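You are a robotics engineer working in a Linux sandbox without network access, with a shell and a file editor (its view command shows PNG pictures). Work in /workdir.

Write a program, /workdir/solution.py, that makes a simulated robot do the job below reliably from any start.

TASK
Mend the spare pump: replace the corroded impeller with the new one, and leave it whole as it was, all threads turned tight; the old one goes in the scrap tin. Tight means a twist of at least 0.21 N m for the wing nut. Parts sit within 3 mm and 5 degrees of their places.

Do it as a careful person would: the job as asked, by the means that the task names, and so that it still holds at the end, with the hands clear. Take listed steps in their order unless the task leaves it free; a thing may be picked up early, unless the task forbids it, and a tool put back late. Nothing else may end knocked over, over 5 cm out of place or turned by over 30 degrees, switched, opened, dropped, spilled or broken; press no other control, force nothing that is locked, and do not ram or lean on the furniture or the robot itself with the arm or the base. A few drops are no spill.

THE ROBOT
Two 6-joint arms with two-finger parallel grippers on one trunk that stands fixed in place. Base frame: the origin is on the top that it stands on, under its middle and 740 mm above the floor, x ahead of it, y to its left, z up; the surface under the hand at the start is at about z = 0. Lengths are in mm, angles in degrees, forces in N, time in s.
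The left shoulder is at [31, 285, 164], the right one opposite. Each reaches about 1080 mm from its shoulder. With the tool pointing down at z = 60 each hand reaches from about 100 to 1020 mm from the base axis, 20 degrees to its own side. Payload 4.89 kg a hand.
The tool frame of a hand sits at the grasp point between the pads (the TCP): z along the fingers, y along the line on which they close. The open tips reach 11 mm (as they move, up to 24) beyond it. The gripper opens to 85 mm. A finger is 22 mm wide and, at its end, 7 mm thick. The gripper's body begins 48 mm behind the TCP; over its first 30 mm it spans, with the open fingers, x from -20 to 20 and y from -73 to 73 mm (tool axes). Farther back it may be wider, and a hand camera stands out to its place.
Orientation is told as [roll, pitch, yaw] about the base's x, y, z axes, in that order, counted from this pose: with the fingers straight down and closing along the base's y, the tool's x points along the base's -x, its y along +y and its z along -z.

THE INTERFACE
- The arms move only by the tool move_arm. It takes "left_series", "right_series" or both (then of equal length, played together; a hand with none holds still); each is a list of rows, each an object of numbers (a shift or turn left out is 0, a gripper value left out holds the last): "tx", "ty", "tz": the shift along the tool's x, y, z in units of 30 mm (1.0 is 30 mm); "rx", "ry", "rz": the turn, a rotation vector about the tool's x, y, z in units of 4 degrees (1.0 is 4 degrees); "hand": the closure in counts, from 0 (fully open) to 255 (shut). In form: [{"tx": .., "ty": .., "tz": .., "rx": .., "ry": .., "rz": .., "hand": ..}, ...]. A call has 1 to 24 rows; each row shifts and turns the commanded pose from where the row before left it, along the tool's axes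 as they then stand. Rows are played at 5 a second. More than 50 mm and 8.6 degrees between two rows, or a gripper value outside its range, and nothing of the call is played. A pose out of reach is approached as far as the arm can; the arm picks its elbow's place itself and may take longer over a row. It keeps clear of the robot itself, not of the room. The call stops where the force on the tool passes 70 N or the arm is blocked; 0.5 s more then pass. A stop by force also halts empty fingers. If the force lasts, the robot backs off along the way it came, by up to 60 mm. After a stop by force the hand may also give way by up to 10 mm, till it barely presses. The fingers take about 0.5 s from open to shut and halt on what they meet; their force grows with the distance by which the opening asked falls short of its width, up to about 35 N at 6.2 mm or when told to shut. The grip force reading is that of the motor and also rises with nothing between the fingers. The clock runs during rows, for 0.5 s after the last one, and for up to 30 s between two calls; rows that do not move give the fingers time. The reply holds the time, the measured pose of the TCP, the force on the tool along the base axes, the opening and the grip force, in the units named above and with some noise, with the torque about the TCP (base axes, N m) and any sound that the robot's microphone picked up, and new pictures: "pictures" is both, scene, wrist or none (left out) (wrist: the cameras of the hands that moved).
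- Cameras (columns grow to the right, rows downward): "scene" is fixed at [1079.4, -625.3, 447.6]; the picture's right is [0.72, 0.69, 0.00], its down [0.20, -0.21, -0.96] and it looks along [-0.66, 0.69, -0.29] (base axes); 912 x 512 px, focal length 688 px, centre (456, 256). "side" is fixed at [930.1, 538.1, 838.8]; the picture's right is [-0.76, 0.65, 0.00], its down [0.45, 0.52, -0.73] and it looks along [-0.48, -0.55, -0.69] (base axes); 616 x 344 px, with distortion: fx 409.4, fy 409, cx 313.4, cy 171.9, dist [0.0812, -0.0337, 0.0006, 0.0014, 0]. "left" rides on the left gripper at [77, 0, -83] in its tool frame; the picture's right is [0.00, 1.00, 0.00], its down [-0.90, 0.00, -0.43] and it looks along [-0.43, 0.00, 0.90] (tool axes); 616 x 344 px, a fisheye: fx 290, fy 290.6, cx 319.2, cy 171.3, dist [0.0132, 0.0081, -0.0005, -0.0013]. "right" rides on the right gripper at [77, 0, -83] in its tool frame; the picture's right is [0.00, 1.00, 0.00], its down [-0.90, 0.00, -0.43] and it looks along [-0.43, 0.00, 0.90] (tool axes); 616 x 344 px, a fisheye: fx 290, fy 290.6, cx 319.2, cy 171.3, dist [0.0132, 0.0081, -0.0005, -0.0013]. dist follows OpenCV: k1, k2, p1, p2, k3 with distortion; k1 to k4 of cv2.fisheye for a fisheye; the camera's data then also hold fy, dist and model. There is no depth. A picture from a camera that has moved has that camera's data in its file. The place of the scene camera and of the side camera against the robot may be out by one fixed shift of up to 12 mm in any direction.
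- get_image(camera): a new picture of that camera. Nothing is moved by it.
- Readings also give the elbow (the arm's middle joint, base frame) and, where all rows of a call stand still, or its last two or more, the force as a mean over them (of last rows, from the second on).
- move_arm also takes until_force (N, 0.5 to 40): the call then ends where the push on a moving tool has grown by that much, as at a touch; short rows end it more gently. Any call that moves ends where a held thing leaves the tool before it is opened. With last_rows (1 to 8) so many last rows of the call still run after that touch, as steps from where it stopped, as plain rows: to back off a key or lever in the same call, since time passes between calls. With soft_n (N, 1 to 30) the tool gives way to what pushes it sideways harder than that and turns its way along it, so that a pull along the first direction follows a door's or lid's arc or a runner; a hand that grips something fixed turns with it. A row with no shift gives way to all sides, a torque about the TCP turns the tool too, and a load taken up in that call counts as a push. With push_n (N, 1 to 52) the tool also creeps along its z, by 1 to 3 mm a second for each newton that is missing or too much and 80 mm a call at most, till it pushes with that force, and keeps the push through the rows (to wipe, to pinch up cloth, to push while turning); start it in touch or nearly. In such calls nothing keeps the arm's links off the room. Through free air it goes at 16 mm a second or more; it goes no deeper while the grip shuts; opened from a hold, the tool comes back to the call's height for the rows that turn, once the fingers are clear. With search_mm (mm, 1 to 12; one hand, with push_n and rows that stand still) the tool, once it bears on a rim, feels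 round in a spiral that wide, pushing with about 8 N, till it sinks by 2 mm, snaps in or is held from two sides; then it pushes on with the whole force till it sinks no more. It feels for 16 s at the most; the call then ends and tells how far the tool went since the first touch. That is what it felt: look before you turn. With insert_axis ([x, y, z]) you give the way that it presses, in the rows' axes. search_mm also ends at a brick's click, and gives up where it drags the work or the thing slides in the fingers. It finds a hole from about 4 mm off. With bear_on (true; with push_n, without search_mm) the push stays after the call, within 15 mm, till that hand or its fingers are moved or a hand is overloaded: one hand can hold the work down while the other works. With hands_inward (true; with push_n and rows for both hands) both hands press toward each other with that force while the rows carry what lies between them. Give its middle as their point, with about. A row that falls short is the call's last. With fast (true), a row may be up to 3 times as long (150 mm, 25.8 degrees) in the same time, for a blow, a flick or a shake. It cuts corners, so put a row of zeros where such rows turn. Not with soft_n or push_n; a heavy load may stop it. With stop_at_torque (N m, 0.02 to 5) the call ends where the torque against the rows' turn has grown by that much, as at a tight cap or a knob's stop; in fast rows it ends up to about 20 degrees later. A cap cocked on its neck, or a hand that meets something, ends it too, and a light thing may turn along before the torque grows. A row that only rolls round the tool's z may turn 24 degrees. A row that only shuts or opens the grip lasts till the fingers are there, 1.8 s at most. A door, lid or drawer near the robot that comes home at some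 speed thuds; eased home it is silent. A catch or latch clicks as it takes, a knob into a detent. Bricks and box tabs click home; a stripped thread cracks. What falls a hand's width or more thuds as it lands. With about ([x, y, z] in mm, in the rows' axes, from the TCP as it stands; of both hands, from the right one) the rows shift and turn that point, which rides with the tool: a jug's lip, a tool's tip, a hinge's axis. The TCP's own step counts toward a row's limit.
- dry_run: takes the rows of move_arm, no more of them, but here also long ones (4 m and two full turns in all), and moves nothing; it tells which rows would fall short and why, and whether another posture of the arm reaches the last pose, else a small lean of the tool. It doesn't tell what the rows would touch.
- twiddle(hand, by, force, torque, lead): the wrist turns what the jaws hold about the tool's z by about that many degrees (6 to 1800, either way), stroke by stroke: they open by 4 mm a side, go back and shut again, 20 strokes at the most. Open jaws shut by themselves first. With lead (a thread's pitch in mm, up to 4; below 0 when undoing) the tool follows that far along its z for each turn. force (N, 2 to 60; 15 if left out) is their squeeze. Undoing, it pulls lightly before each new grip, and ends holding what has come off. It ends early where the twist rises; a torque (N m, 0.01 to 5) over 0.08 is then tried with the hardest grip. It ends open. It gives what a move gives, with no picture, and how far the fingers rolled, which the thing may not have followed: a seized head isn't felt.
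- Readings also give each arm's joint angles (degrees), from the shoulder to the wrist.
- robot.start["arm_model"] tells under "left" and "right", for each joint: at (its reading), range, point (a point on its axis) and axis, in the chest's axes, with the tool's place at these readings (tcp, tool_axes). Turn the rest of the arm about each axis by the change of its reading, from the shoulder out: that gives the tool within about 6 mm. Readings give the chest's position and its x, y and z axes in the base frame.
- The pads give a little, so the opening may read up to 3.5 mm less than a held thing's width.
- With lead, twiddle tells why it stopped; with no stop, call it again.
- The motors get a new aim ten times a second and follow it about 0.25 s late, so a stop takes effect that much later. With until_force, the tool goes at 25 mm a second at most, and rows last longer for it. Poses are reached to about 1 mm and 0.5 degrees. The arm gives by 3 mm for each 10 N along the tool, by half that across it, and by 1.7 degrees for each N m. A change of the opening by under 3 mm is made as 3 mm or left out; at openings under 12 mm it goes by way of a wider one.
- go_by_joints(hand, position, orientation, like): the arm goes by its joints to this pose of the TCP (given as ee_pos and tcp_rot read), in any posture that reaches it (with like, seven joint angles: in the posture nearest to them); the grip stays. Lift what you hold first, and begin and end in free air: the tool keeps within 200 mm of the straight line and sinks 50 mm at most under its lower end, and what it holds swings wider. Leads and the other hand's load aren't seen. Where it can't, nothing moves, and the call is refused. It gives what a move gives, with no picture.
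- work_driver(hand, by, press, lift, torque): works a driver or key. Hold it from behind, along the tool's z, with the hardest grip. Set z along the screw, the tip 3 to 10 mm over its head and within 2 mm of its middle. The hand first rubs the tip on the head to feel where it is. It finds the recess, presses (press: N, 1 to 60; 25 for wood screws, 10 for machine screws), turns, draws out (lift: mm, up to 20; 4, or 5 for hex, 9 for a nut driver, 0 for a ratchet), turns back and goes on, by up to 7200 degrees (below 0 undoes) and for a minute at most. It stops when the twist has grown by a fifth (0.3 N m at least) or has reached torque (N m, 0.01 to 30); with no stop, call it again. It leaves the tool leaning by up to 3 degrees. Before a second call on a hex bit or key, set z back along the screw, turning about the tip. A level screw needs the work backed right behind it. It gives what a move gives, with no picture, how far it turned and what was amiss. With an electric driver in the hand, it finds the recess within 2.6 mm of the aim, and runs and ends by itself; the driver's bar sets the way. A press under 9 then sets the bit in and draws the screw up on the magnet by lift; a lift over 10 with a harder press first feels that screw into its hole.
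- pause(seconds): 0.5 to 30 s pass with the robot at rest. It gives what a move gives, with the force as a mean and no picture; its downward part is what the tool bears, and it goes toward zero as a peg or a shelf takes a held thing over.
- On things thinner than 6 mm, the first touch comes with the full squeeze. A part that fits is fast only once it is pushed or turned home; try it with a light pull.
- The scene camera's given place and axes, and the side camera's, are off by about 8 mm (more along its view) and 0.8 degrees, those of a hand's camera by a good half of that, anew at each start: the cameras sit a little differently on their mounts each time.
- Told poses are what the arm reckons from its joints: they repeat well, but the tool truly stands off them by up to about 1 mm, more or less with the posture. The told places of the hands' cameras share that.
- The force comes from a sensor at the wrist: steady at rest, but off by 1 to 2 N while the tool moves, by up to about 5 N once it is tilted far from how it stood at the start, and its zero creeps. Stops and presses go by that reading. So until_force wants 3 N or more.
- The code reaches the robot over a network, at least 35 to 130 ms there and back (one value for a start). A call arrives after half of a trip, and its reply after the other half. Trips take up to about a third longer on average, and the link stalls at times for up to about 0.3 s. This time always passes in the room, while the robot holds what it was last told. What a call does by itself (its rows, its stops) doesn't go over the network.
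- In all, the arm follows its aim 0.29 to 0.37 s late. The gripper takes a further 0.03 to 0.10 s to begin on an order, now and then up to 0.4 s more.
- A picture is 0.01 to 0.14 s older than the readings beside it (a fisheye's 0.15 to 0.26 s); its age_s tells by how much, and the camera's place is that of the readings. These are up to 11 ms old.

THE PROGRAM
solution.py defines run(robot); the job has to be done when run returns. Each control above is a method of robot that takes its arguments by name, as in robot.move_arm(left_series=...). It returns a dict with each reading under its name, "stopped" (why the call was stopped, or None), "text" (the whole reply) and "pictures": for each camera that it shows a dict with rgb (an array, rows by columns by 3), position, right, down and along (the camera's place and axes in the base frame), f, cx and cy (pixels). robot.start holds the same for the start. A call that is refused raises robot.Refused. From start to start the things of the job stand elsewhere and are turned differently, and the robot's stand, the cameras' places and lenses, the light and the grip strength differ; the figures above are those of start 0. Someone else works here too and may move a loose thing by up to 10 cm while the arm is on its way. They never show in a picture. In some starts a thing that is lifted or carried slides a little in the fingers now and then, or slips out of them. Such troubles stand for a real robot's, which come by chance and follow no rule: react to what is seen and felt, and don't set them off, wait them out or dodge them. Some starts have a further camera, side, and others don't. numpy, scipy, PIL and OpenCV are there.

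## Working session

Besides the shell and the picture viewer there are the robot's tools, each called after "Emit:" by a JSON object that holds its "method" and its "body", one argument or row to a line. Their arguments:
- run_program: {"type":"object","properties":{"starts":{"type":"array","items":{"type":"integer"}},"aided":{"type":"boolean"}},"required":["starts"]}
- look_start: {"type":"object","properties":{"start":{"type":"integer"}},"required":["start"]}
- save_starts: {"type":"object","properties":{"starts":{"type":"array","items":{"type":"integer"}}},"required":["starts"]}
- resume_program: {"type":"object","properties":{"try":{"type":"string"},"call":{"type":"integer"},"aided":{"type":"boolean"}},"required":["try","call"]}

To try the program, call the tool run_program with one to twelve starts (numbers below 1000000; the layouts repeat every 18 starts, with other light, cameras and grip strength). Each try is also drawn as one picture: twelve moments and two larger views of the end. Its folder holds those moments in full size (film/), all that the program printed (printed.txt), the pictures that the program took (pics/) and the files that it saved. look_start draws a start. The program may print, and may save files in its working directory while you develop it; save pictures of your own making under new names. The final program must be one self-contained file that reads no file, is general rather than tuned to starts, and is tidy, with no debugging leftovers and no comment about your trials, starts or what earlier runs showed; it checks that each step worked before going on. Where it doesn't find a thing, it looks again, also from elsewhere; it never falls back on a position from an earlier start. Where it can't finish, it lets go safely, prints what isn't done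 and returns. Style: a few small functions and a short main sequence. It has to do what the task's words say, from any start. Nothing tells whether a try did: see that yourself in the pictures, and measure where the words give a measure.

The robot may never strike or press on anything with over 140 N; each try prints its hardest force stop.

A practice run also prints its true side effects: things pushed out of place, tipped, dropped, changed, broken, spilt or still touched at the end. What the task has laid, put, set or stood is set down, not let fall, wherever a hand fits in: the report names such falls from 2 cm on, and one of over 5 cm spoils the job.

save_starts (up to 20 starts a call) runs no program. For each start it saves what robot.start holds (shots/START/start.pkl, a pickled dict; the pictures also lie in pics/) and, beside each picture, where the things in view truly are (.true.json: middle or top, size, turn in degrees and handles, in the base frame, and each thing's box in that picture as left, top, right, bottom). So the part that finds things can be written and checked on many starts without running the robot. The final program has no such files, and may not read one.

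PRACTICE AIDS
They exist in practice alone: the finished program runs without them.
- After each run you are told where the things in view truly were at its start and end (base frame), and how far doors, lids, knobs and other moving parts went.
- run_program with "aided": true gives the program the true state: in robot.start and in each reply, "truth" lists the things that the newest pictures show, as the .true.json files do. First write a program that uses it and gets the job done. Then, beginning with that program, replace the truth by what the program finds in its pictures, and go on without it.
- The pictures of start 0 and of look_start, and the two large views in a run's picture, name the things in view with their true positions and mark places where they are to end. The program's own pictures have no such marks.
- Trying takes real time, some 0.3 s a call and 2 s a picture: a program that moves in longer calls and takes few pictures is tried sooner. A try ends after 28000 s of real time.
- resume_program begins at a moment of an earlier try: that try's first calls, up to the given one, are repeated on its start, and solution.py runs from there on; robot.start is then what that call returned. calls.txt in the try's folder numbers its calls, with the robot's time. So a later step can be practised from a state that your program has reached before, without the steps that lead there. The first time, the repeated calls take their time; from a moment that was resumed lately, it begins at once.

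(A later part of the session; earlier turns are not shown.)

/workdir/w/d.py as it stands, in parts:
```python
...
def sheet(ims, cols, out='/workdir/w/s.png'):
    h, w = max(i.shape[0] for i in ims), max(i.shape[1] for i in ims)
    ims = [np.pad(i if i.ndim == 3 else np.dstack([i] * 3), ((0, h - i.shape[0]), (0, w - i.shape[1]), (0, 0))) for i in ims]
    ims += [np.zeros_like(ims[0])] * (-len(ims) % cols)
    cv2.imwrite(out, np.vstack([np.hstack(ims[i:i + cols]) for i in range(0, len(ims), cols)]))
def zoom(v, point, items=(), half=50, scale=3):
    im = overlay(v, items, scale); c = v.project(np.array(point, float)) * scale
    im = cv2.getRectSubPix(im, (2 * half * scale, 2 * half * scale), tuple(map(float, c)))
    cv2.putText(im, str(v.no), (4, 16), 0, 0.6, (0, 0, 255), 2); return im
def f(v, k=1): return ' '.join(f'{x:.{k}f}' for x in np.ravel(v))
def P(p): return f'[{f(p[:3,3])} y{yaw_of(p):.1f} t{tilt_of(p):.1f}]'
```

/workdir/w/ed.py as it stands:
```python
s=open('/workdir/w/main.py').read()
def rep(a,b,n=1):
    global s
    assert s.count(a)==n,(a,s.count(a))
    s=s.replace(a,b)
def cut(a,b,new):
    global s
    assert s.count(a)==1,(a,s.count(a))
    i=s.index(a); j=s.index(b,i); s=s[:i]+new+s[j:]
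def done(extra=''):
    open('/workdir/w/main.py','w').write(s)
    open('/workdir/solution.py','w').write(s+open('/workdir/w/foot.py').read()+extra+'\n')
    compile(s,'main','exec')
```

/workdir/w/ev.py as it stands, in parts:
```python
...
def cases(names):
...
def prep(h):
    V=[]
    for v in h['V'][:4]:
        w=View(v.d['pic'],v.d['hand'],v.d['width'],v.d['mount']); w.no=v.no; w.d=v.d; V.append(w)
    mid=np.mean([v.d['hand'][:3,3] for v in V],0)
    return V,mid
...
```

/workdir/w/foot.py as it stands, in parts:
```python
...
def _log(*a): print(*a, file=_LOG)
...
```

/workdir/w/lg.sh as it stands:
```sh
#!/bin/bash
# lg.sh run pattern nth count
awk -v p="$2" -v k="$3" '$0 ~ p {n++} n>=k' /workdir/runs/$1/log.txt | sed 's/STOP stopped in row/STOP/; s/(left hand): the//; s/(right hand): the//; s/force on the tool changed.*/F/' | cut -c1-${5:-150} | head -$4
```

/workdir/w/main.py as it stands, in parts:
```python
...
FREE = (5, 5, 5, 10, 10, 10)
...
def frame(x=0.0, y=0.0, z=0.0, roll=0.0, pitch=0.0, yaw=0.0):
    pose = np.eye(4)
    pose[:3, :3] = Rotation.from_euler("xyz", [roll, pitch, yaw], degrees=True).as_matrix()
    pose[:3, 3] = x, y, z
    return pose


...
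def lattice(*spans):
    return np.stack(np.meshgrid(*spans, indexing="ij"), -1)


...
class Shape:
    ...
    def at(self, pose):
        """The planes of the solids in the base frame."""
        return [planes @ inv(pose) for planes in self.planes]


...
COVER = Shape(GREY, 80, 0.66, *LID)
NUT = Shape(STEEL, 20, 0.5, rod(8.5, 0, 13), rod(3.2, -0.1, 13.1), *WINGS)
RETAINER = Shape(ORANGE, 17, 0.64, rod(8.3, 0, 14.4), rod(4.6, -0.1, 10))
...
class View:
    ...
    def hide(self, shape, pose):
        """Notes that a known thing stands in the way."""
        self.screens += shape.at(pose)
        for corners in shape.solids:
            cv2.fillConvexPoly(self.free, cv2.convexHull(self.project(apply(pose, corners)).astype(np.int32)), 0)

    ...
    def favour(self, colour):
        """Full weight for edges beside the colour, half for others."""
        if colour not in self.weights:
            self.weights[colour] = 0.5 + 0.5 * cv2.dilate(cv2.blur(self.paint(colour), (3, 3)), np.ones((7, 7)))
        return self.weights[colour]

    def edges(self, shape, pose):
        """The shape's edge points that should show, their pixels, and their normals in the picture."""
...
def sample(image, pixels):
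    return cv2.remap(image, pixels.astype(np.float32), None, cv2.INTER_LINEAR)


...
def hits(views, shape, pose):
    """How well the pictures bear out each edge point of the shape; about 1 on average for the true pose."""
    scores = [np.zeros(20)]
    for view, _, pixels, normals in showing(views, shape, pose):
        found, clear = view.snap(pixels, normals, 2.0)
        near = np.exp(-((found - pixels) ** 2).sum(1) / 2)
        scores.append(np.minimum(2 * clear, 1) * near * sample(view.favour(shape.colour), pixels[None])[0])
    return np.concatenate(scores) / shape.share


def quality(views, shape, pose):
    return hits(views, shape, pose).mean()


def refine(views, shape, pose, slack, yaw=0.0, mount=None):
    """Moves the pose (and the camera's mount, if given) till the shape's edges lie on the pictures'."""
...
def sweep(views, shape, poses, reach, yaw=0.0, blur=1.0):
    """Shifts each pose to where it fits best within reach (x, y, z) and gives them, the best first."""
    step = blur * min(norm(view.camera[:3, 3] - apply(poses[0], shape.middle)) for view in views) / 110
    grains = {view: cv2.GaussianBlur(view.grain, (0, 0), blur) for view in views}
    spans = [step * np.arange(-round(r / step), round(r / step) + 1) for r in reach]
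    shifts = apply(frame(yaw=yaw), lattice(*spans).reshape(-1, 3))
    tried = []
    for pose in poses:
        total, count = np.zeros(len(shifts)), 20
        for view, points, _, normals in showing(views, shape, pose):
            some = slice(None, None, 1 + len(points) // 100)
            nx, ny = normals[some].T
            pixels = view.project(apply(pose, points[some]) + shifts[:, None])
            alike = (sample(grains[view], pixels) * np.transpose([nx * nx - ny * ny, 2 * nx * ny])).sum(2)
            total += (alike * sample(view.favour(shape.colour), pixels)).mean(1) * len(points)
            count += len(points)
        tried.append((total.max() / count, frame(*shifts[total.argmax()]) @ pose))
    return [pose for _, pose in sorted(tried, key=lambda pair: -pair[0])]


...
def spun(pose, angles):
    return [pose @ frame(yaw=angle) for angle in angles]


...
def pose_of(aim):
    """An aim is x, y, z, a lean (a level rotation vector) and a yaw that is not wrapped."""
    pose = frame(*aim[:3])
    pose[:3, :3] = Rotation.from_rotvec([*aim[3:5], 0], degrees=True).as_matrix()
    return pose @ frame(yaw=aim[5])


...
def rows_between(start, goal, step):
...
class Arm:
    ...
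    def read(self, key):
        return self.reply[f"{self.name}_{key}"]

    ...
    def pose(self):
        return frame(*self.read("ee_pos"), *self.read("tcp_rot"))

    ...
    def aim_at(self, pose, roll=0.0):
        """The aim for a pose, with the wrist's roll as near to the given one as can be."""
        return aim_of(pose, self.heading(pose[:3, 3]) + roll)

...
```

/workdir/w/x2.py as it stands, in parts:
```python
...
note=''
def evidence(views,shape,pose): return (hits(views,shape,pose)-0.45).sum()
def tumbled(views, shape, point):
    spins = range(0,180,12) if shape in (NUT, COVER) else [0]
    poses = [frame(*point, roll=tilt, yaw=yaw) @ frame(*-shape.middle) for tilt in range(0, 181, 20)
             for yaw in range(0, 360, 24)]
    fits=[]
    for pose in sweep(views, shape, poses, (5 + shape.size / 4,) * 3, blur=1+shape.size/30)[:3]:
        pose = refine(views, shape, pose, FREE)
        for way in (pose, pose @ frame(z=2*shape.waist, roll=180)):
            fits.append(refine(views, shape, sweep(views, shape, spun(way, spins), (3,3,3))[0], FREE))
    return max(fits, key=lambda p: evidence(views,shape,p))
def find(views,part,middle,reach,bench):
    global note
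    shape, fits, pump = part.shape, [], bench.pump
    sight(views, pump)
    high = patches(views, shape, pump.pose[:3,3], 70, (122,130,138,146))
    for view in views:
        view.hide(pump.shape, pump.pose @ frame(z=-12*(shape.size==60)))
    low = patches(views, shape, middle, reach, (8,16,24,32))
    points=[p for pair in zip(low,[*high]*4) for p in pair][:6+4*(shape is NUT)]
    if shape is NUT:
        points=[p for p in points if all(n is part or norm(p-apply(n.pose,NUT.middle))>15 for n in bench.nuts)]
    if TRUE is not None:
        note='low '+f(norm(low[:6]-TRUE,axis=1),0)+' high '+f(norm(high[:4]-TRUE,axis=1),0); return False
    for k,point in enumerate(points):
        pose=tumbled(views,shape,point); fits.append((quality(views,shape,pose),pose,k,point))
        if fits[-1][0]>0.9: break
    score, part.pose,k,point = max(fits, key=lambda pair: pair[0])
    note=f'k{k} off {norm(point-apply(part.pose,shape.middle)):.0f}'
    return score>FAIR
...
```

```bash
cd /workdir/w; python3 - <<'E'
s=open('x2.py').read()
s=s.replace("""    points=[p for pair in zip(low,[*high]*4) for p in pair][:6+4*(shape is NUT)]
""","""    n=3 if shape is NUT else 1
    points=[*low[:1],*high[:n+1-(shape is NUT)],*low[1:n+2]]
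""").replace("""        if fits[-1][0]>0.9: break
""","""        if fits[-1][0]>0.9 and shape is not NUT: break
""").replace("note=f'k{k} off","note=f([x[0] for x in fits],2)+f' k{k} off")
open('x2.py','w').write(s)
E
OMP_NUM_THREADS=1 timeout 575 python3 ev.py x2 nut
```

```text
ok  0 020_start0 20 wing nut true 400 269 20 y-144 t0 | e 1.6 y37 t1 q 1.00 44s 1.00 0.76 0.69 0.63 0.59 0.76 0.76 k0 off 6
ok  1 020_start6 16 wing nut true 426 199 20 y-77 t0 | e 1.6 y-77 t1 q 1.19 50s 1.19 0.63 0.94 0.95 0.49 0.57 0.78 0.68 k0 off 4
ok  2 021_start0 14 wing nut true 527 130 8 y-33 t90 | e 0.4 y-8 t88 q 0.99 43s 0.47 0.62 0.86 0.99 0.99 0.60 0.54 k4 off 6
ok  3 021_start0 19 wing nut true 551 89 8 y-47 t90 | e 0.8 y157 t89 q 0.91 35s 0.48 0.86 0.50 0.57 0.59 0.91 0.77 k5 off 6
WRONG 4 021_start10 14 wing nut true 497 43 8 y48 t90 | e 172.5 y94 t26 q 0.87 40s 0.40 0.77 0.45 0.84 0.65 0.87 0.49 k5 off 26
WRONG 5 021_start10 19 wing nut true 502 52 8 y59 t90 | e 162.9 y168 t178 q 0.73 47s 0.44 0.70 0.73 0.45 0.66 0.52 0.50 k2 off 20
ok  6 021_start12 14 wing nut true 531 -46 139 y-122 t1 | e 1.2 y58 t1 q 1.15 42s 0.36 1.15 0.83 0.48 0.65 0.51 0.60 k1 off 2
MISS 7 021_start12 19 wing nut true 498 9 13 y165 t52 | e 11.2 y-62 t112 q 0.69 46s 0.50 0.68 0.59 0.69 0.44 0.63 0.52 k3 off 8
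ok  8 021_start13 14 wing nut true 545 -39 139 y-105 t0 | e 1.4 y74 t0 q 1.01 35s 0.59 1.01 0.48 0.52 0.61 0.52 0.56 k1 off 3
ok  9 021_start13 19 wing nut true 518 -42 139 y-109 t0 | e 0.9 y-108 t0 q 0.99 43s 0.60 0.99 0.51 0.59 0.47 0.34 0.39 k1 off 2
ok  10 021_start14 14 wing nut true 513 24 139 y-42 t0 | e 0.6 y-43 t0 q 1.14 43s 0.43 1.14 0.88 0.58 0.57 0.48 0.61 k1 off 2
WRONG 11 021_start14 19 wing nut true 537 37 139 y159 t0 | e 10.0 y-163 t177 q 1.03 44s 0.67 1.03 0.65 0.68 0.67 0.58 0.55 k1 off 9
WRONG 12 021_start16 14 wing nut true 592 -4 8 y-122 t123 | e 1.3 y53 t115 q 0.96 43s 0.50 0.54 0.81 0.96 0.42 0.69 0.44 k3 off 6
ok  13 021_start16 19 wing nut true 482 -14 139 y-100 t0 | e 0.8 y-101 t0 q 1.10 50s 1.10 0.66 0.64 0.45 0.59 0.66 0.52 k0 off 3
ok  14 021_start17 14 wing nut true 356 141 8 y-70 t90 | e 1.7 y-90 t91 q 1.09 44s 1.09 0.33 0.71 0.50 0.50 0.64 0.53 k0 off 7
ok  15 021_start17 19 wing nut true 323 26 8 y63 t90 | e 1.9 y-84 t88 q 0.86 62s 0.86 0.51 0.63 0.84 0.49 0.57 0.77 k0 off 3
WRONG 16 021_start4 14 wing nut true 414 -107 8 y48 t90 | e 138.1 y-23 t171 q 0.97 58s 0.76 0.59 0.97 0.63 0.58 0.53 0.52 k2 off 13
WRONG 17 021_start4 19 wing nut true 528 64 8 y168 t90 | e 205.7 y-123 t88 q 1.11 54s 0.60 0.68 0.46 0.80 0.65 1.01 0.58 1.11 k7 off 18
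11 of 18
```

```bash
cd /workdir/w; OMP_NUM_THREADS=1 timeout 575 python3 ev.py x2 retainer,cover,impeller | cut -c1-140 | awk '!/^ok/ || /q 0\.[0-8]/ || /cover/'
```

```text
ok  0 019_start114 24 cover true 537 43 121 y110 t60 | e 0.8 y-70 t61 q 1.04 36s 0.47 1.04 k1 off 26
MISS 1 019_start114 28 cover true 537 43 121 y110 t60 | e 318.8 y-121 t119 q 0.59 46s 0.53 0.36 0.59 0.50 k2 off 47
MISS 2 019_start114 32 cover true 537 43 121 y110 t60 | e 133.1 y-17 t92 q 0.48 70s 0.48 0.34 0.34 0.27 0.38 k0 off 52
ok  7 020_start4 24 cover true 484 119 25 y34 t11 | e 1.4 y-145 t11 q 1.13 11s 1.13 k0 off 13
ok  8 020_start4 49 cover true 429 332 25 y36 t0 | e 0.5 y-144 t1 q 1.17 12s 1.17 k0 off 9
ok  13 020_start5 68 cover true 624 87 16 y96 t180 | e 0.4 y106 t179 q 1.04 17s 1.04 k0 off 41
ok  19 020_start7 58 cover true 494 195 25 y81 t0 | e 0.2 y-99 t0 q 1.16 12s 1.16 k0 off 5
ok  20 020_start7 63 cover true 490 125 25 y81 t1 | e 0.5 y-99 t1 q 1.14 15s 1.14 k0 off 11
ok  21 020_start8 24 cover true 516 249 25 y70 t0 | e 1.0 y70 t0 q 1.13 11s 1.13 k0 off 12
ok  28 021_start0 24 cover true 352 147 16 y26 t0 | e 0.8 y26 t0 q 1.10 12s 1.10 k0 off 18
ok  32 021_start10 24 cover true 606 140 25 y-152 t180 | e 1.6 y-127 t180 q 1.13 13s 1.13 k0 off 16
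far 37 021_start13 28 new impeller true 640 273 19 y120 t0 | e 349.1 y75 t84 q 0.44 22s 0.34 0.30 0.25 0.44 0.35 k3 off 49
ok  38 021_start14 24 cover true 501 174 25 y-31 t180 | e 0.2 y120 t180 q 1.02 11s 1.02 k0 off 12
ok  40 021_start16 24 cover true 579 41 16 y163 t180 | e 0.4 y-78 t179 q 1.09 10s 1.09 k0 off 16
ok  44 021_start17 24 cover true 304 26 16 y33 t180 | e 1.3 y-144 t179 q 1.07 9s 1.07 k0 off 20
WRONG 45 021_start17 29 shaft retainer true 407 45 127 y73 t95 | e 1.9 y49 t22 q 0.78 22s 0.34 0.78 0.29 0.40 0.35 k1 off 2
ok  48 021_start4 24 cover true 370 130 23 y57 t7 | e 1.6 y-123 t7 q 1.16 12s 1.16 k0 off 20
49 of 53
```

```bash
cd /workdir/w; python3 - <<'E'
from ed import *
rep("tried.append((total.max() / count, ","tried.append((total.max() / np.sqrt(count), ")
done()
s=open('x2.py').read()
s=s.replace("def evidence(views,shape,pose): return (hits(views,shape,pose)-0.45).sum()","def evidence(views,shape,pose):\n    h=hits(views,shape,pose); return (h-0.45).sum()/np.sqrt(len(h))")
s=s.replace("fits.append((quality(views,shape,pose),pose,k,point))","fits.append((quality(views,shape,pose),pose,k,point,evidence(views,shape,pose)))")
s=s.replace("score, part.pose,k,point = max(fits, key=lambda pair: pair[0])","score, part.pose,k,point,_ = max(fits, key=lambda pair: pair[4])")
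s=s.replace("note=f([x[0] for x in fits],2)+","note=' '.join(f'{x[0]:.2f}/{x[4]:.0f}' for x in fits)+")
open('x2.py','w').write(s)
E
OMP_NUM_THREADS=1 timeout 575 python3 ev.py x2 nut
```

```text
ok  0 020_start0 20 wing nut true 400 269 20 y-144 t0 | e 1.6 y37 t1 q 1.00 32s 1.00/14 0.76/4 0.75/2 0.73/4 0.59/3 0.76/6 0.76/7 k0 off 6
ok  1 020_start6 16 wing nut true 426 199 20 y-77 t0 | e 1.6 y-77 t1 q 1.19 41s 1.19/19 0.71/1 0.71/3 1.10/5 0.48/1 0.57/3 0.79/7 0.68/5 k0 off 4
ok  2 021_start0 14 wing nut true 527 130 8 y-33 t90 | e 0.4 y-8 t88 q 0.99 41s 0.47/0 0.62/3 0.76/3 0.99/12 0.99/12 0.60/3 0.54/2 k4 off 6
ok  3 021_start0 19 wing nut true 551 89 8 y-47 t90 | e 0.8 y157 t89 q 0.91 42s 0.48/1 0.86/4 0.57/2 0.57/2 0.60/2 0.91/11 0.77/5 k5 off 6
WRONG 4 021_start10 14 wing nut true 497 43 8 y48 t90 | e 172.5 y94 t26 q 0.87 38s 0.37/-2 0.77/2 0.45/-0 0.81/8 0.65/4 0.87/8 0.49/1 k5 off 26
MISS 5 021_start10 19 wing nut true 502 52 8 y59 t90 | e 31.5 y164 t15 q 0.66 44s 0.44/-0 0.70/4 0.52/1 0.40/-1 0.66/5 0.52/2 0.55/1 k4 off 5
ok  6 021_start12 14 wing nut true 531 -46 139 y-122 t1 | e 1.2 y58 t1 q 1.15 42s 0.36/-1 1.15/17 0.91/3 0.48/1 0.61/3 0.51/2 0.60/3 k1 off 2
MISS 7 021_start12 19 wing nut true 498 9 13 y165 t52 | e 11.2 y-62 t112 q 0.69 42s 0.50/1 0.68/4 0.59/3 0.69/5 0.44/-0 0.63/4 0.52/2 k3 off 8
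ok  8 021_start13 14 wing nut true 545 -39 139 y-105 t0 | e 1.4 y-105 t0 q 1.01 45s 0.59/1 1.01/14 0.50/1 0.56/1 0.61/3 0.52/2 0.56/2 k1 off 3
ok  9 021_start13 19 wing nut true 518 -42 139 y-109 t0 | e 0.9 y-108 t0 q 0.99 38s 0.60/4 0.99/13 0.51/1 0.59/3 0.46/0 0.34/-2 0.39/-1 k1 off 2
ok  10 021_start14 14 wing nut true 513 24 139 y-42 t0 | e 0.6 y-43 t0 q 1.14 43s 0.43/-0 1.14/17 0.93/5 0.58/3 0.57/3 0.48/1 0.62/4 k1 off 2
ok  11 021_start14 19 wing nut true 537 37 139 y159 t0 | e 0.7 y-20 t0 q 1.13 38s 0.67/5 1.13/17 0.63/3 0.68/5 0.67/6 0.58/3 0.55/2 k1 off 2
WRONG 12 021_start16 14 wing nut true 592 -4 8 y-122 t123 | e 1.3 y53 t115 q 0.96 40s 0.50/1 0.54/1 0.78/2 0.96/12 0.43/-1 0.51/1 0.44/-0 k3 off 6
ok  13 021_start16 19 wing nut true 482 -14 139 y-100 t0 | e 0.8 y-101 t0 q 1.10 50s 1.10/16 0.62/3 0.64/3 0.45/0 0.59/3 0.66/5 0.52/2 k0 off 3
ok  14 021_start17 14 wing nut true 356 141 8 y-70 t90 | e 1.7 y-90 t91 q 1.09 42s 1.09/16 0.33/-1 0.69/2 0.47/1 0.50/1 0.64/3 0.52/2 k0 off 7
ok  15 021_start17 19 wing nut true 323 26 8 y63 t90 | e 1.9 y-84 t88 q 0.86 49s 0.86/9 0.51/1 0.83/2 0.84/4 0.49/1 0.57/3 0.73/5 k0 off 3
WRONG 16 021_start4 14 wing nut true 414 -107 8 y48 t90 | e 138.1 y-23 t171 q 0.97 46s 0.76/6 0.59/3 0.97/10 0.63/4 0.58/3 0.53/2 0.52/1 k2 off 13
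ok  17 021_start4 19 wing nut true 528 64 8 y168 t90 | e 1.0 y147 t90 q 1.01 55s 0.60/2 0.60/2 0.46/0 0.80/2 0.65/5 1.01/12 0.58/3 1.11/10 k5 off 11
13 of 18
```

```bash
cd /workdir/w; sed -i 's|blur=1+shape.size/30)\[:3\]|blur=max(1,shape.size/22))[:4]|; s|if fits\[-1\]\[0\]>0.9 and shape is not NUT: break|if fits[-1][4]>11: break|' x2.py; sed -i 's/>15 for n in bench.nuts/>22 for n in bench.nuts/' x2.py
OMP_NUM_THREADS=1 timeout 575 python3 ev.py x2 nut 2 3 4 7 12 15 16 17;  OMP_NUM_THREADS=1 timeout 575 python3 ev.py x2 retainer,cover,impeller 0 1 2 45 33 50
```

```text
ok  2 021_start0 14 wing nut true 527 130 8 y-33 t90 | e 0.5 y-7 t88 q 1.00 45s 0.53/2 0.64/3 0.85/2 1.00/12 k3 off 5
ok  3 021_start0 19 wing nut true 551 89 8 y-47 t90 | e 0.7 y156 t89 q 0.91 63s 0.59/2 0.95/4 0.55/2 0.58/2 0.48/1 0.91/11 k5 off 6
ok  4 021_start10 14 wing nut true 497 43 8 y48 t90 | e 1.9 y-154 t89 q 1.04 50s 0.59/2 0.96/4 0.53/2 1.04/13 k3 off 6
WRONG 7 021_start12 19 wing nut true 498 9 13 y165 t52 | e 10.8 y-160 t151 q 0.72 78s 0.50/1 0.61/3 0.60/3 0.72/6 0.49/1 0.69/5 0.56/2 k3 off 7
WRONG 12 021_start16 14 wing nut true 592 -4 8 y-122 t123 | e 1.3 y53 t115 q 0.96 60s 0.54/2 0.52/1 0.99/4 0.96/12 k3 off 6
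ok  15 021_start17 19 wing nut true 323 26 8 y63 t90 | e 2.0 y-96 t87 q 0.86 79s 0.86/9 0.75/4 0.84/3 0.76/4 0.53/2 0.68/4 k0 off 3
ok  16 021_start4 14 wing nut true 414 -107 8 y48 t90 | e 0.5 y-112 t89 q 1.08 10s 1.08/13 k0 off 4
ok  17 021_start4 19 wing nut true 528 64 8 y168 t90 | e 0.9 y-33 t90 q 1.02 65s 0.57/1 0.60/2 0.53/2 0.84/3 0.58/3 1.02/12 k5 off 10
6 of 8
ok  0 019_start114 24 cover true 537 43 121 y110 t60 | e 0.8 y-70 t61 q 1.04 34s 0.47/1 1.04/19 k1 off 26
MISS 1 019_start114 28 cover true 537 43 121 y110 t60 | e 328.0 y83 t61 q 0.59 39s 0.53/2 0.36/-3 0.59/5 0.50/2 k2 off 34
MISS 2 019_start114 32 cover true 537 43 121 y110 t60 | e 123.1 y-146 t81 q 0.56 56s 0.56/2 0.29/-5 0.29/-5 0.32/-3 0.37/-3 k0 off 46
ok  45 021_start17 29 shaft retainer true 407 45 127 y73 t95 | e 1.2 y78 t88 q 0.95 51s 0.35/-1 0.95/9 0.29/-3 0.40/-1 0.34/-2 k1 off 3
WRONG 33 021_start10 29 shaft retainer true 502 -53 127 y-177 t94 | e 0.7 y0 t86 q 0.97 43s 0.36/-1 0.97/9 0.29/-3 0.35/-2 0.36/-2 k1 off 3
ok  50 021_start4 34 corroded impeller true 504 8 132 y64 t0 | e 1.0 y103 t0 q 1.27 21s 0.56/2 1.27/23 k1 off 4
3 of 6
```

```bash
cd /workdir/w; python3 - <<'E'
from ed import *
rep('''        self.screens += shape.at(pose)
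''','''        for pixel in self.edges(shape, pose)[1].round().astype(int):
            cv2.circle(self.grain, pixel, 3, 0, -1)
        self.screens += shape.at(pose)
''')
done()
E
cat > z2.py <<'E'
from ev import *
import x2
C=list(cases(['retainer','cover','impeller']))
h=C[33]; V,mid=prep(h); part=h['thing']; x2.find(V,part,mid,150,h['bench'])
ims=[]
for p in (part.pose, part.pose@frame(z=14.4,roll=180)):
    print(P(p), x2.evidence(V,RETAINER,p), [ (len(hits([v],RETAINER,p))-20, round(hits([v],RETAINER,p).sum())) for v in V])
    ims+=[zoom(v,h['truth']['centre'],[(RETAINER,p)],22,6) for v in V]
sheet(ims,4)
E
OMP_NUM_THREADS=1 python3 z2.py;  OMP_NUM_THREADS=1 timeout 575 python3 ev.py x2 retainer,cover,impeller 1 2
```

```text
[501.7 -46.2 127.0 y0.2 t85.9] 9.453890017361067 [(65, 79), (82, 103), (82, 71), (82, 68)]
[501.8 -60.5 128.1 y0.3 t94.1] 9.002201316359466 [(83, 84), (64, 78), (64, 67), (64, 58)]
ok  1 019_start114 28 cover true 537 43 121 y110 t60 | e 1.0 y-50 t61 q 0.72 45s 0.53/2 0.72/10 0.59/5 0.50/2 k1 off 26
MISS 2 019_start114 32 cover true 537 43 121 y110 t60 | e 140.4 y-18 t86 q 0.33 62s 0.24/-6 0.34/-4 0.21/-7 0.33/-2 0.27/-5 k3 off 52
1 of 2
```

View /workdir/w/s.png

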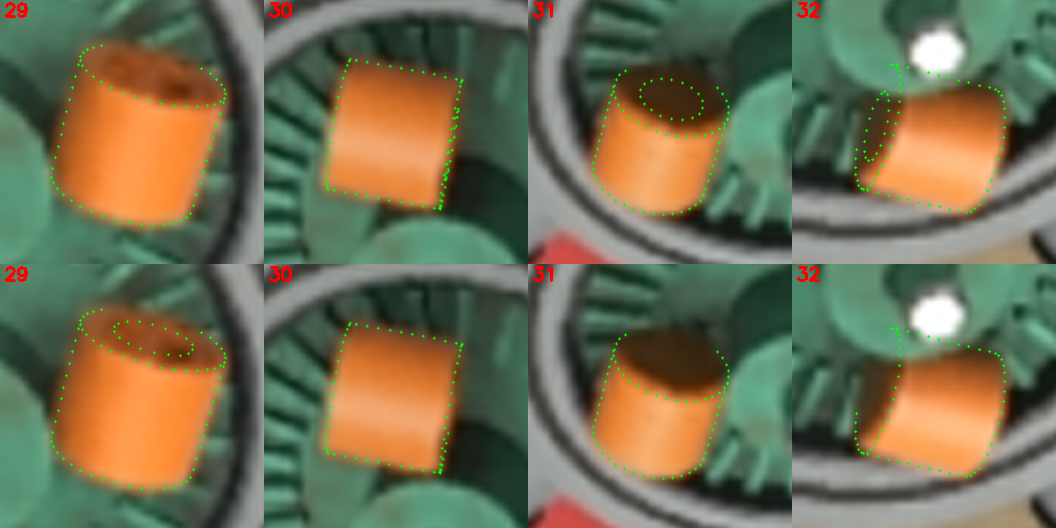

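```bash
cd /workdir/w; python3 - <<'E'
from ed import *
rep('''        scores.append(np.minimum(2 * clear, 1) * near * sample(view.favour(shape.colour), pixels[None])[0])
''','''        score = np.minimum(2 * clear, 1) * near * sample(view.favour(shape.colour), pixels[None])[0]
        scores.append(score[np.unique(pixels // 2, axis=0, return_index=True)[1]])
''')
done()
s=open('x2.py').read()
a=s.index('def tumbled'); b=s.index('def find')
s=s[:a]+'''def tumbled(views, shape, point):
    spins, blur = range(0, 180, 15) if shape in (NUT, COVER) else [0], max(1, shape.size / 20)
    poses = [frame(*point, roll=tilt, yaw=yaw) @ frame(*-shape.middle, yaw=spin)
             for tilt in range(0, 181, 20) for yaw in range(0, 360, 24) for spin in (0, 90)[:1+(shape is NUT and 30<tilt<70)]]
    poses = sweep(views, shape, poses, (5 + shape.size / 4,) * 3, blur=blur)[:6]
    poses = [pose @ frame(0, 0, 0, *lean) for pose in poses for lean in lattice((-9, 0, 9), (-9, 0, 9)).reshape(-1, 2)]
    fits=[]
    for pose in sweep(views, shape, poses, (2 + shape.size / 10,) * 3, blur=max(1, blur / 2))[:2]:
        pose = refine(views, shape, pose, FREE)
        for way in (pose, pose @ frame(z=2*shape.waist, roll=180)):
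            fits.append(refine(views, shape, sweep(views, shape, spun(way, spins), (3,3,3))[0], FREE))
    return max(fits, key=lambda p: evidence(views,shape,p))
'''+s[b:]
s=s.replace("fits[-1][4]>11","fits[-1][4]>9")
open('x2.py','w').write(s)
E
OMP_NUM_THREADS=1 timeout 575 python3 ev.py x2 retainer,cover,impeller | cut -c1-170
```

```text
ok  0 019_start114 24 cover true 537 43 121 y110 t60 | e 0.8 y-70 t61 q 1.04 24s 0.22/-7 1.04/18 k1 off 26
ok  1 019_start114 28 cover true 537 43 121 y110 t60 | e 2.5 y-71 t58 q 0.74 17s 0.50/1 0.74/10 k1 off 26
MISS 2 019_start114 32 cover true 537 43 121 y110 t60 | e 184.0 y-125 t132 q 0.36 45s 0.24/-5 0.37/-2 0.16/-8 0.25/-5 0.36/-2 k4 off 50
ok  3 020_start0 33 shaft retainer true 354 283 17 y57 t0 | e 1.8 y-49 t6 q 0.98 19s 0.98/7 0.23/-2 0.27/-1 0.25/-3 0.28/-2 k0 off 10
ok  4 020_start3 28 shaft retainer true 483 -62 141 y41 t0 | e 0.8 y-70 t2 q 1.15 19s 0.31/-1 1.15/11 k1 off 5
ok  5 020_start3 33 shaft retainer true 465 106 8 y41 t0 | e 1.6 y-174 t2 q 1.20 8s 1.20/10 k0 off 1
ok  6 020_start3 46 new impeller true 447 285 19 y158 t0 | e 1.1 y116 t1 q 1.17 6s 1.17/18 k0 off 12
ok  7 020_start4 24 cover true 484 119 25 y34 t11 | e 1.4 y-145 t11 q 1.14 10s 1.14/23 k0 off 13
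ok  8 020_start4 49 cover true 429 332 25 y36 t0 | e 0.5 y-144 t1 q 1.16 10s 1.16/24 k0 off 9
ok  9 020_start5 28 shaft retainer true 414 24 141 y78 t0 | e 0.7 y-119 t1 q 1.17 19s 0.34/-1 1.17/11 k1 off 3
ok  10 020_start5 37 corroded impeller true 448 -109 10 y-35 t180 | e 1.9 y-72 t179 q 1.44 5s 1.44/20 k0 off 17
ok  11 020_start5 49 corroded impeller true 472 -220 14 y-150 t180 | e 2.0 y59 t180 q 1.48 5s 1.48/21 k0 off 12
ok  12 020_start5 59 shaft retainer true 348 288 17 y65 t0 | e 1.5 y48 t4 q 1.05 18s 1.05/8 0.33/-1 0.35/-1 0.34/-1 0.31/-2 k0 off 11
ok  13 020_start5 68 cover true 624 87 16 y96 t180 | e 0.4 y105 t179 q 1.05 8s 1.05/16 k0 off 41
ok  14 020_start6 33 shaft retainer true 558 -17 141 y115 t0 | e 0.4 y69 t2 q 1.08 20s 0.38/-1 1.08/9 k1 off 3
ok  15 020_start6 42 corroded impeller true 558 -17 122 y107 t0 | e 1.8 y-47 t0 q 1.02 14s 0.33/-2 1.02/15 k1 off 1
ok  16 020_start7 28 shaft retainer true 474 234 23 y79 t0 | e 1.0 y52 t2 q 1.16 7s 1.16/9 k0 off 7
ok  17 020_start7 44 shaft retainer true 447 379 17 y78 t0 | e 1.0 y-168 t2 q 1.18 5s 1.18/10 k0 off 8
ok  18 020_start7 49 shaft retainer true 462 195 23 y56 t0 | e 0.4 y21 t4 q 1.14 10s 1.14/9 k0 off 2
ok  19 020_start7 58 cover true 494 195 25 y81 t0 | e 0.3 y-99 t0 q 1.16 8s 1.16/24 k0 off 5
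ok  20 020_start7 63 cover true 490 125 25 y81 t1 | e 0.5 y-99 t1 q 1.15 9s 1.15/22 k0 off 11
ok  21 020_start8 24 cover true 516 249 25 y70 t0 | e 1.0 y70 t0 q 1.13 9s 1.13/22 k0 off 12
ok  22 020_start8 33 shaft retainer true 503 -26 141 y66 t0 | e 0.6 y50 t3 q 1.04 15s 0.33/-1 1.04/9 k1 off 3
ok  23 020_start8 38 shaft retainer true 439 247 17 y74 t0 | e 0.8 y-46 t3 q 0.95 16s 0.95/7 0.46/0 0.36/-1 0.21/-3 0.20/-3 k0 off 10
ok  24 020_start8 47 corroded impeller true 503 -27 122 y65 t0 | e 1.9 y-23 t1 q 1.07 15s 0.28/-3 1.07/16 k1 off 2
ok  25 020_start8 52 corroded impeller true 502 -26 122 y65 t0 | e 2.0 y48 t1 q 1.07 10s 0.34/-2 1.07/16 k1 off 2
ok  26 020_start9 28 shaft retainer true 454 102 8 y118 t180 | e 0.5 y13 t178 q 1.15 5s 1.15/10 k0 off 2
ok  27 020_start9 42 corroded impeller true 467 -21 122 y129 t0 | e 1.5 y-121 t1 q 1.08 9s 0.44/-0 1.08/17 k1 off 1
WRONG 28 021_start0 24 cover true 352 147 16 y26 t0 | e 26.9 y137 t180 q 1.18 7s 1.18/21 k0 off 39
ok  29 021_start0 29 shaft retainer true 467 34 130 y54 t0 | e 1.3 y72 t1 q 1.05 10s 0.28/-2 1.05/9 k1 off 8
ok  30 021_start0 34 corroded impeller true 464 37 132 y42 t0 | e 1.1 y166 t0 q 1.18 10s 0.30/-3 1.18/20 k1 off 3
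ok  31 021_start0 40 new impeller true 475 28 152 y86 t0 | e 1.1 y72 t1 q 1.07 13s 0.35/-2 1.07/17 k1 off 17
ok  32 021_start10 24 cover true 606 140 25 y-152 t180 | e 1.5 y-109 t180 q 1.13 8s 1.13/19 k0 off 16
ok  33 021_start10 29 shaft retainer true 502 -53 127 y-177 t94 | e 0.7 y0 t95 q 1.02 37s 0.23/-2 1.02/9 0.19/-3 0.31/-2 0.32/-2 k1 off 3
ok  34 021_start10 34 corroded impeller true 546 -6 132 y114 t0 | e 0.6 y-46 t0 q 1.25 12s 0.36/-2 1.25/22 k1 off 5
ok  35 021_start10 40 new impeller true 590 68 10 y45 t180 | e 1.9 y88 t180 q 0.93 4s 0.93/10 k0 off 16
ok  36 021_start12 28 new impeller true 564 68 19 y95 t180 | e 1.2 y74 t179 q 1.22 5s 1.22/15 k0 off 6
far 37 021_start13 28 new impeller true 640 273 19 y120 t0 | e 384.9 y89 t101 q 0.29 27s 0.23/-3 0.25/-5 0.25/-4 0.29/-3 0.26/-4 k3 off 42
ok  38 021_start14 24 cover true 501 174 25 y-31 t180 | e 0.2 y121 t180 q 1.01 8s 1.01/16 k0 off 12
ok  39 021_start14 29 shaft retainer true 605 140 8 y108 t180 | e 0.7 y127 t178 q 1.12 7s 1.12/10 k0 off 7
ok  40 021_start16 24 cover true 579 41 16 y163 t180 | e 0.5 y-135 t179 q 0.79 11s 0.79/10 k0 off 16
ok  41 021_start16 29 shaft retainer true 475 -13 130 y88 t0 | e 1.0 y73 t2 q 1.20 14s 0.25/-3 1.20/11 k1 off 1
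ok  42 021_start16 34 corroded impeller true 478 46 10 y-22 t180 | e 1.0 y-62 t179 q 1.39 6s 1.39/18 k0 off 22
ok  43 021_start16 40 new impeller true 522 74 23 y29 t170 | e 0.6 y31 t169 q 1.19 5s 1.19/15 k0 off 11
ok  44 021_start17 24 cover true 304 26 16 y33 t180 | e 1.3 y-149 t179 q 1.09 7s 1.09/17 k0 off 20
ok  45 021_start17 29 shaft retainer true 407 45 127 y73 t95 | e 1.1 y-102 t88 q 0.97 33s 0.27/-2 0.97/8 0.20/-4 0.30/-1 0.29/-2 k1 off 3
ok  46 021_start17 34 corroded impeller true 396 63 132 y103 t0 | e 1.4 y165 t1 q 1.04 12s 0.28/-4 1.04/16 k1 off 15
ok  47 021_start17 40 new impeller true 278 152 19 y-104 t0 | e 1.5 y122 t1 q 1.11 5s 1.11/16 k0 off 11
ok  48 021_start4 24 cover true 370 130 23 y57 t7 | e 1.6 y-123 t7 q 1.17 7s 1.17/22 k0 off 20
ok  49 021_start4 29 shaft retainer true 495 -13 127 y40 t90 | e 1.2 y-144 t96 q 0.97 41s 0.41/-0 0.97/8 0.30/-2 0.45/-0 0.34/-1 k1 off 3
ok  50 021_start4 34 corroded impeller true 504 8 132 y64 t0 | e 1.1 y120 t0 q 1.27 13s 0.32/-3 1.27/22 k1 off 4
ok  51 021_start4 39 new impeller true 608 181 19 y46 t0 | e 0.9 y-127 t1 q 1.16 8s 1.16/17 k0 off 16
ok  52 021_start4 44 new impeller true 355 51 14 y94 t6 | e 2.0 y1 t7 q 0.99 7s 0.99/13 k0 off 18
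50 of 53
```

```bash
cd /workdir/w; OMP_NUM_THREADS=1 timeout 575 python3 ev.py x2 nut | cut -c1-190
```

```text
ok  0 020_start0 20 wing nut true 400 269 20 y-144 t0 | e 1.5 y-143 t1 q 1.08 13s 1.08/11 k0 off 6
ok  1 020_start6 16 wing nut true 426 199 20 y-77 t0 | e 1.6 y-77 t1 q 1.21 14s 1.21/14 k0 off 4
ok  2 021_start0 14 wing nut true 527 130 8 y-33 t90 | e 0.6 y173 t89 q 0.97 64s 0.34/-1 0.40/-1 0.59/2 0.97/8 0.97/8 0.46/0 0.42/-0 k3 off 5
ok  3 021_start0 19 wing nut true 551 89 8 y-47 t90 | e 0.8 y157 t89 q 0.94 62s 0.35/-1 0.47/0 0.35/-2 0.37/-2 0.48/0 0.94/8 0.37/-1 k5 off 6
ok  4 021_start10 14 wing nut true 497 43 8 y48 t90 | e 1.9 y-154 t89 q 1.03 52s 0.34/-2 0.00/-2 0.42/-1 1.03/9 0.57/1 0.57/1 0.43/-0 k3 off 6
MISS 5 021_start10 19 wing nut true 502 52 8 y59 t90 | e 19.2 y-156 t121 q 0.62 77s 0.33/-2 0.34/-2 0.41/-1 0.36/-1 0.62/3 0.54/1 0.41/-0 k4 off 12
ok  6 021_start12 14 wing nut true 531 -46 139 y-122 t1 | e 1.2 y-122 t1 q 1.18 19s 0.28/-2 1.18/15 k1 off 2
WRONG 7 021_start12 19 wing nut true 498 9 13 y165 t52 | e 8.2 y-53 t42 q 0.72 56s 0.47/0 0.27/-3 0.38/-1 0.72/4 0.23/-2 0.55/1 0.52/1 k3 off 5
ok  8 021_start13 14 wing nut true 545 -39 139 y-105 t0 | e 1.4 y74 t0 q 1.02 20s 0.35/-1 1.02/12 k1 off 3
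ok  9 021_start13 19 wing nut true 518 -42 139 y-109 t0 | e 0.9 y72 t0 q 1.02 20s 0.44/-0 1.02/12 k1 off 2
ok  10 021_start14 14 wing nut true 513 24 139 y-42 t0 | e 0.6 y137 t0 q 1.17 19s 0.32/-2 1.17/15 k1 off 2
ok  11 021_start14 19 wing nut true 537 37 139 y159 t0 | e 0.7 y-21 t0 q 1.18 16s 0.67/3 1.18/16 k1 off 2
WRONG 12 021_start16 14 wing nut true 592 -4 8 y-122 t123 | e 1.5 y54 t115 q 0.97 45s 0.49/1 0.36/-2 0.66/3 0.97/9 k3 off 6
ok  13 021_start16 19 wing nut true 482 -14 139 y-100 t0 | e 0.8 y-101 t0 q 1.13 12s 1.13/14 k0 off 3
ok  14 021_start17 14 wing nut true 356 141 8 y-70 t90 | e 1.8 y-90 t91 q 1.09 9s 1.09/11 k0 off 7
ok  15 021_start17 19 wing nut true 323 26 8 y63 t90 | e 1.9 y-84 t88 q 0.89 65s 0.89/7 0.40/-1 0.48/0 0.60/2 0.44/-0 0.57/1 k0 off 3
ok  16 021_start4 14 wing nut true 414 -107 8 y48 t90 | e 0.5 y-110 t89 q 1.15 8s 1.15/10 k0 off 4
ok  17 021_start4 19 wing nut true 528 64 8 y168 t90 | e 0.9 y-33 t90 q 1.06 66s 0.44/-0 0.41/-1 0.38/-1 0.74/3 0.60/2 1.06/9 k5 off 10
15 of 18
```

```bash
cd /workdir/w; cat > trial2.py <<'E'
def _trial(robot):
    left, right = Arm(robot, "left"), Arm(robot, "right")
    for x,y,z,pitch,yaw in ((450,200,60,0,0),(450,200,60,60,63),(450,200,60,60,-120),(450,200,60,60,150),(339,295,66,60,0),(620,90,40,60,-20),(620,-200,40,60,-40),(1300,0,50,0,0),(450,200,120,-90,-117)):
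        goal = left.aim_at(frame(x,y,z,0,pitch,yaw))
        move = inv(pose_of(left.aim)) @ pose_of(goal); flip=np.array([-1,1,-1])
        rows=list(rows_between(left.aim, goal, 40))
        try:
            r=robot.dry_run(left_series=rows[:24]); _log(x,y,z,pitch,yaw,len(rows),{k:v for k,v in r.items() if k!='pictures'})
        except Exception as e: _log(x,y,z,pitch,yaw,'EXC',e)
    _log(robot.start['arm_model']['left'])
E
python3 -c "
from ed import *
done(open('trial2.py').read())"; w=/workdir/w; $w/lg.sh 020_start0 "hunt left shaft" 2 40 200 | tail -22
```

```text
#218 468s l 15 p 324.5 255.8 230.0 r -0.2 0.1 44.5 F 0.9 0.0 -0.2 T -0.02 w 85.1 
#220 LOOK 39 324.6 255.8 230.0 motor 493 7 71 y49 t0 | impeller 387 359 19 y80 t0 | cover 504 276 25 y50 t0 | retainer 354 283 17 y57 t0 | nut 344 249 20 y-133 t0 | nut 400 258 20 y-144 t0 | impeller 
#221 473s l 15 p 325.8 312.2 230.1 r -0.2 0.2 -45.8 F 0.6 -0.4 -0.6 T -0.03 w 85.1 
#223 LOOK 40 325.8 312.2 230.0 motor 493 7 71 y49 t0 | impeller 387 359 19 y80 t0 | cover 504 276 25 y50 t0 | retainer 354 283 17 y57 t0 | nut 344 249 20 y-133 t0 | nut 400 258 20 y-144 t0 | impeller 
#224 478s l 15 p 382.2 310.8 229.8 r 0.0 -0.1 -135.9 F -0.1 0.0 -0.1 T -0.02 w 85.1 
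#226 LOOK 41 382.2 310.8 229.8 motor 493 7 71 y49 t0 | impeller 387 359 19 y80 t0 | cover 504 276 25 y50 t0 | retainer 354 283 17 y57 t0 | nut 344 249 20 y-133 t0 | nut 400 258 20 y-144 t0 | impeller 
   match PUMP_OPEN [38, 39, 40, 41] q 0.90 [494.2 5.9 0.0 y49.4 t0.0] 4.0s
   match RETAINER [38, 39, 40, 41] q 0.82 [356.2 282.3 10.1 y-109.0 t21.0] 3.1s
   match RETAINER [38, 39, 40, 41] q 0.26 [421.4 343.4 53.8 y-151.8 t89.0] 1.9s
   match RETAINER [38, 39, 40, 41] q 0.33 [423.4 360.7 6.7 y-166.6 t65.8] 1.8s
   hunted [356.2 282.3 10.1 y71.0 t21.0]
>> pick left shaft retainer
#227 493s l 24 p 353.1 300.5 230.4 r -14.2 -2.0 44.7 F 0.2 0.6 0.8 T -0.01 w 85.1 
#228 498s l 17 p 339.3 295.5 92.4 r -4.8 20.5 130.0 F -0.2 0.4 1.1 T 0.02 w 35.3 
#230 500s l 2 p 339.2 295.5 92.4 r -4.8 20.5 130.0 F -0.3 0.0 1.6 T 0.03 w 35.3 
<< pick GiveUp: the left arm can't get to [339. 295.  66.]
   held [-0.5 0.0 -28.6 y74.6 t0.0]
<< move GiveUp: the left arm can't get to [339. 295.  66.]
#232 502s r 2 p 328.9 -266.7 579.9 r -0.1 -0.2 4.0 F 0.9 0.6 -0.3 T 0.0 w 85.1 
#233 507s l 24 p 311.4 241.2 548.7 r -2.5 -2.0 10.2 F 0.1 -0.3 0.1 T -0.01 w 35.3 
#234 508s l 3 p 306.0 231.4 579.5 r -0.1 0.0 -12.5 F 0.2 -0.3 0.0 T 0.0 w 35.3 
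maxrss 291 cpu 75.820376646
```

Emit:
{"method": "run_program", "body": {
  "starts": [0],
  "aided": true
}}

```text
start 0: the program ran to its end; ended at 1 s after 9 calls; force stops 0; side effects: none; picture: runs/022_start0/film.png
truly, at the start (base frame, mm): pump motor middle [492.0, 8.0, 71.0], turned 50.0 degrees; new impeller middle [387.0, 359.0, 19.0], turned 80.0 degrees; pump cover middle [493.0, 7.0, 138.0], turned 50.0 degrees; wing nut middle [531.0, 53.0, 139.0], turned 50.0 degrees; wing nut middle [454.0, -38.0, 139.0], turned 50.0 degrees; spare scrap top [437.0, -239.0, 4.0], turned 106.0 degrees; pump board middle [461.0, 365.0, 5.0], turned 91.0 degrees; scrap tin middle [437.0, -239.0, 16.0], turned 106.0 degrees
truly, at the end (base frame, mm): pump motor middle [492.0, 8.0, 71.0], turned 50.0 degrees; new impeller middle [387.0, 359.0, 19.0], turned 80.0 degrees; pump cover middle [493.0, 7.0, 138.0], turned 50.0 degrees; wing nut middle [531.0, 53.0, 139.0], turned 50.0 degrees; wing nut middle [454.0, -38.0, 139.0], turned 50.0 degrees; spare scrap top [437.0, -239.0, 4.0], turned 106.0 degrees; pump board middle [461.0, 365.0, 5.0], turned 91.0 degrees; scrap tin middle [437.0, -239.0, 16.0], turned 106.0 degrees
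```

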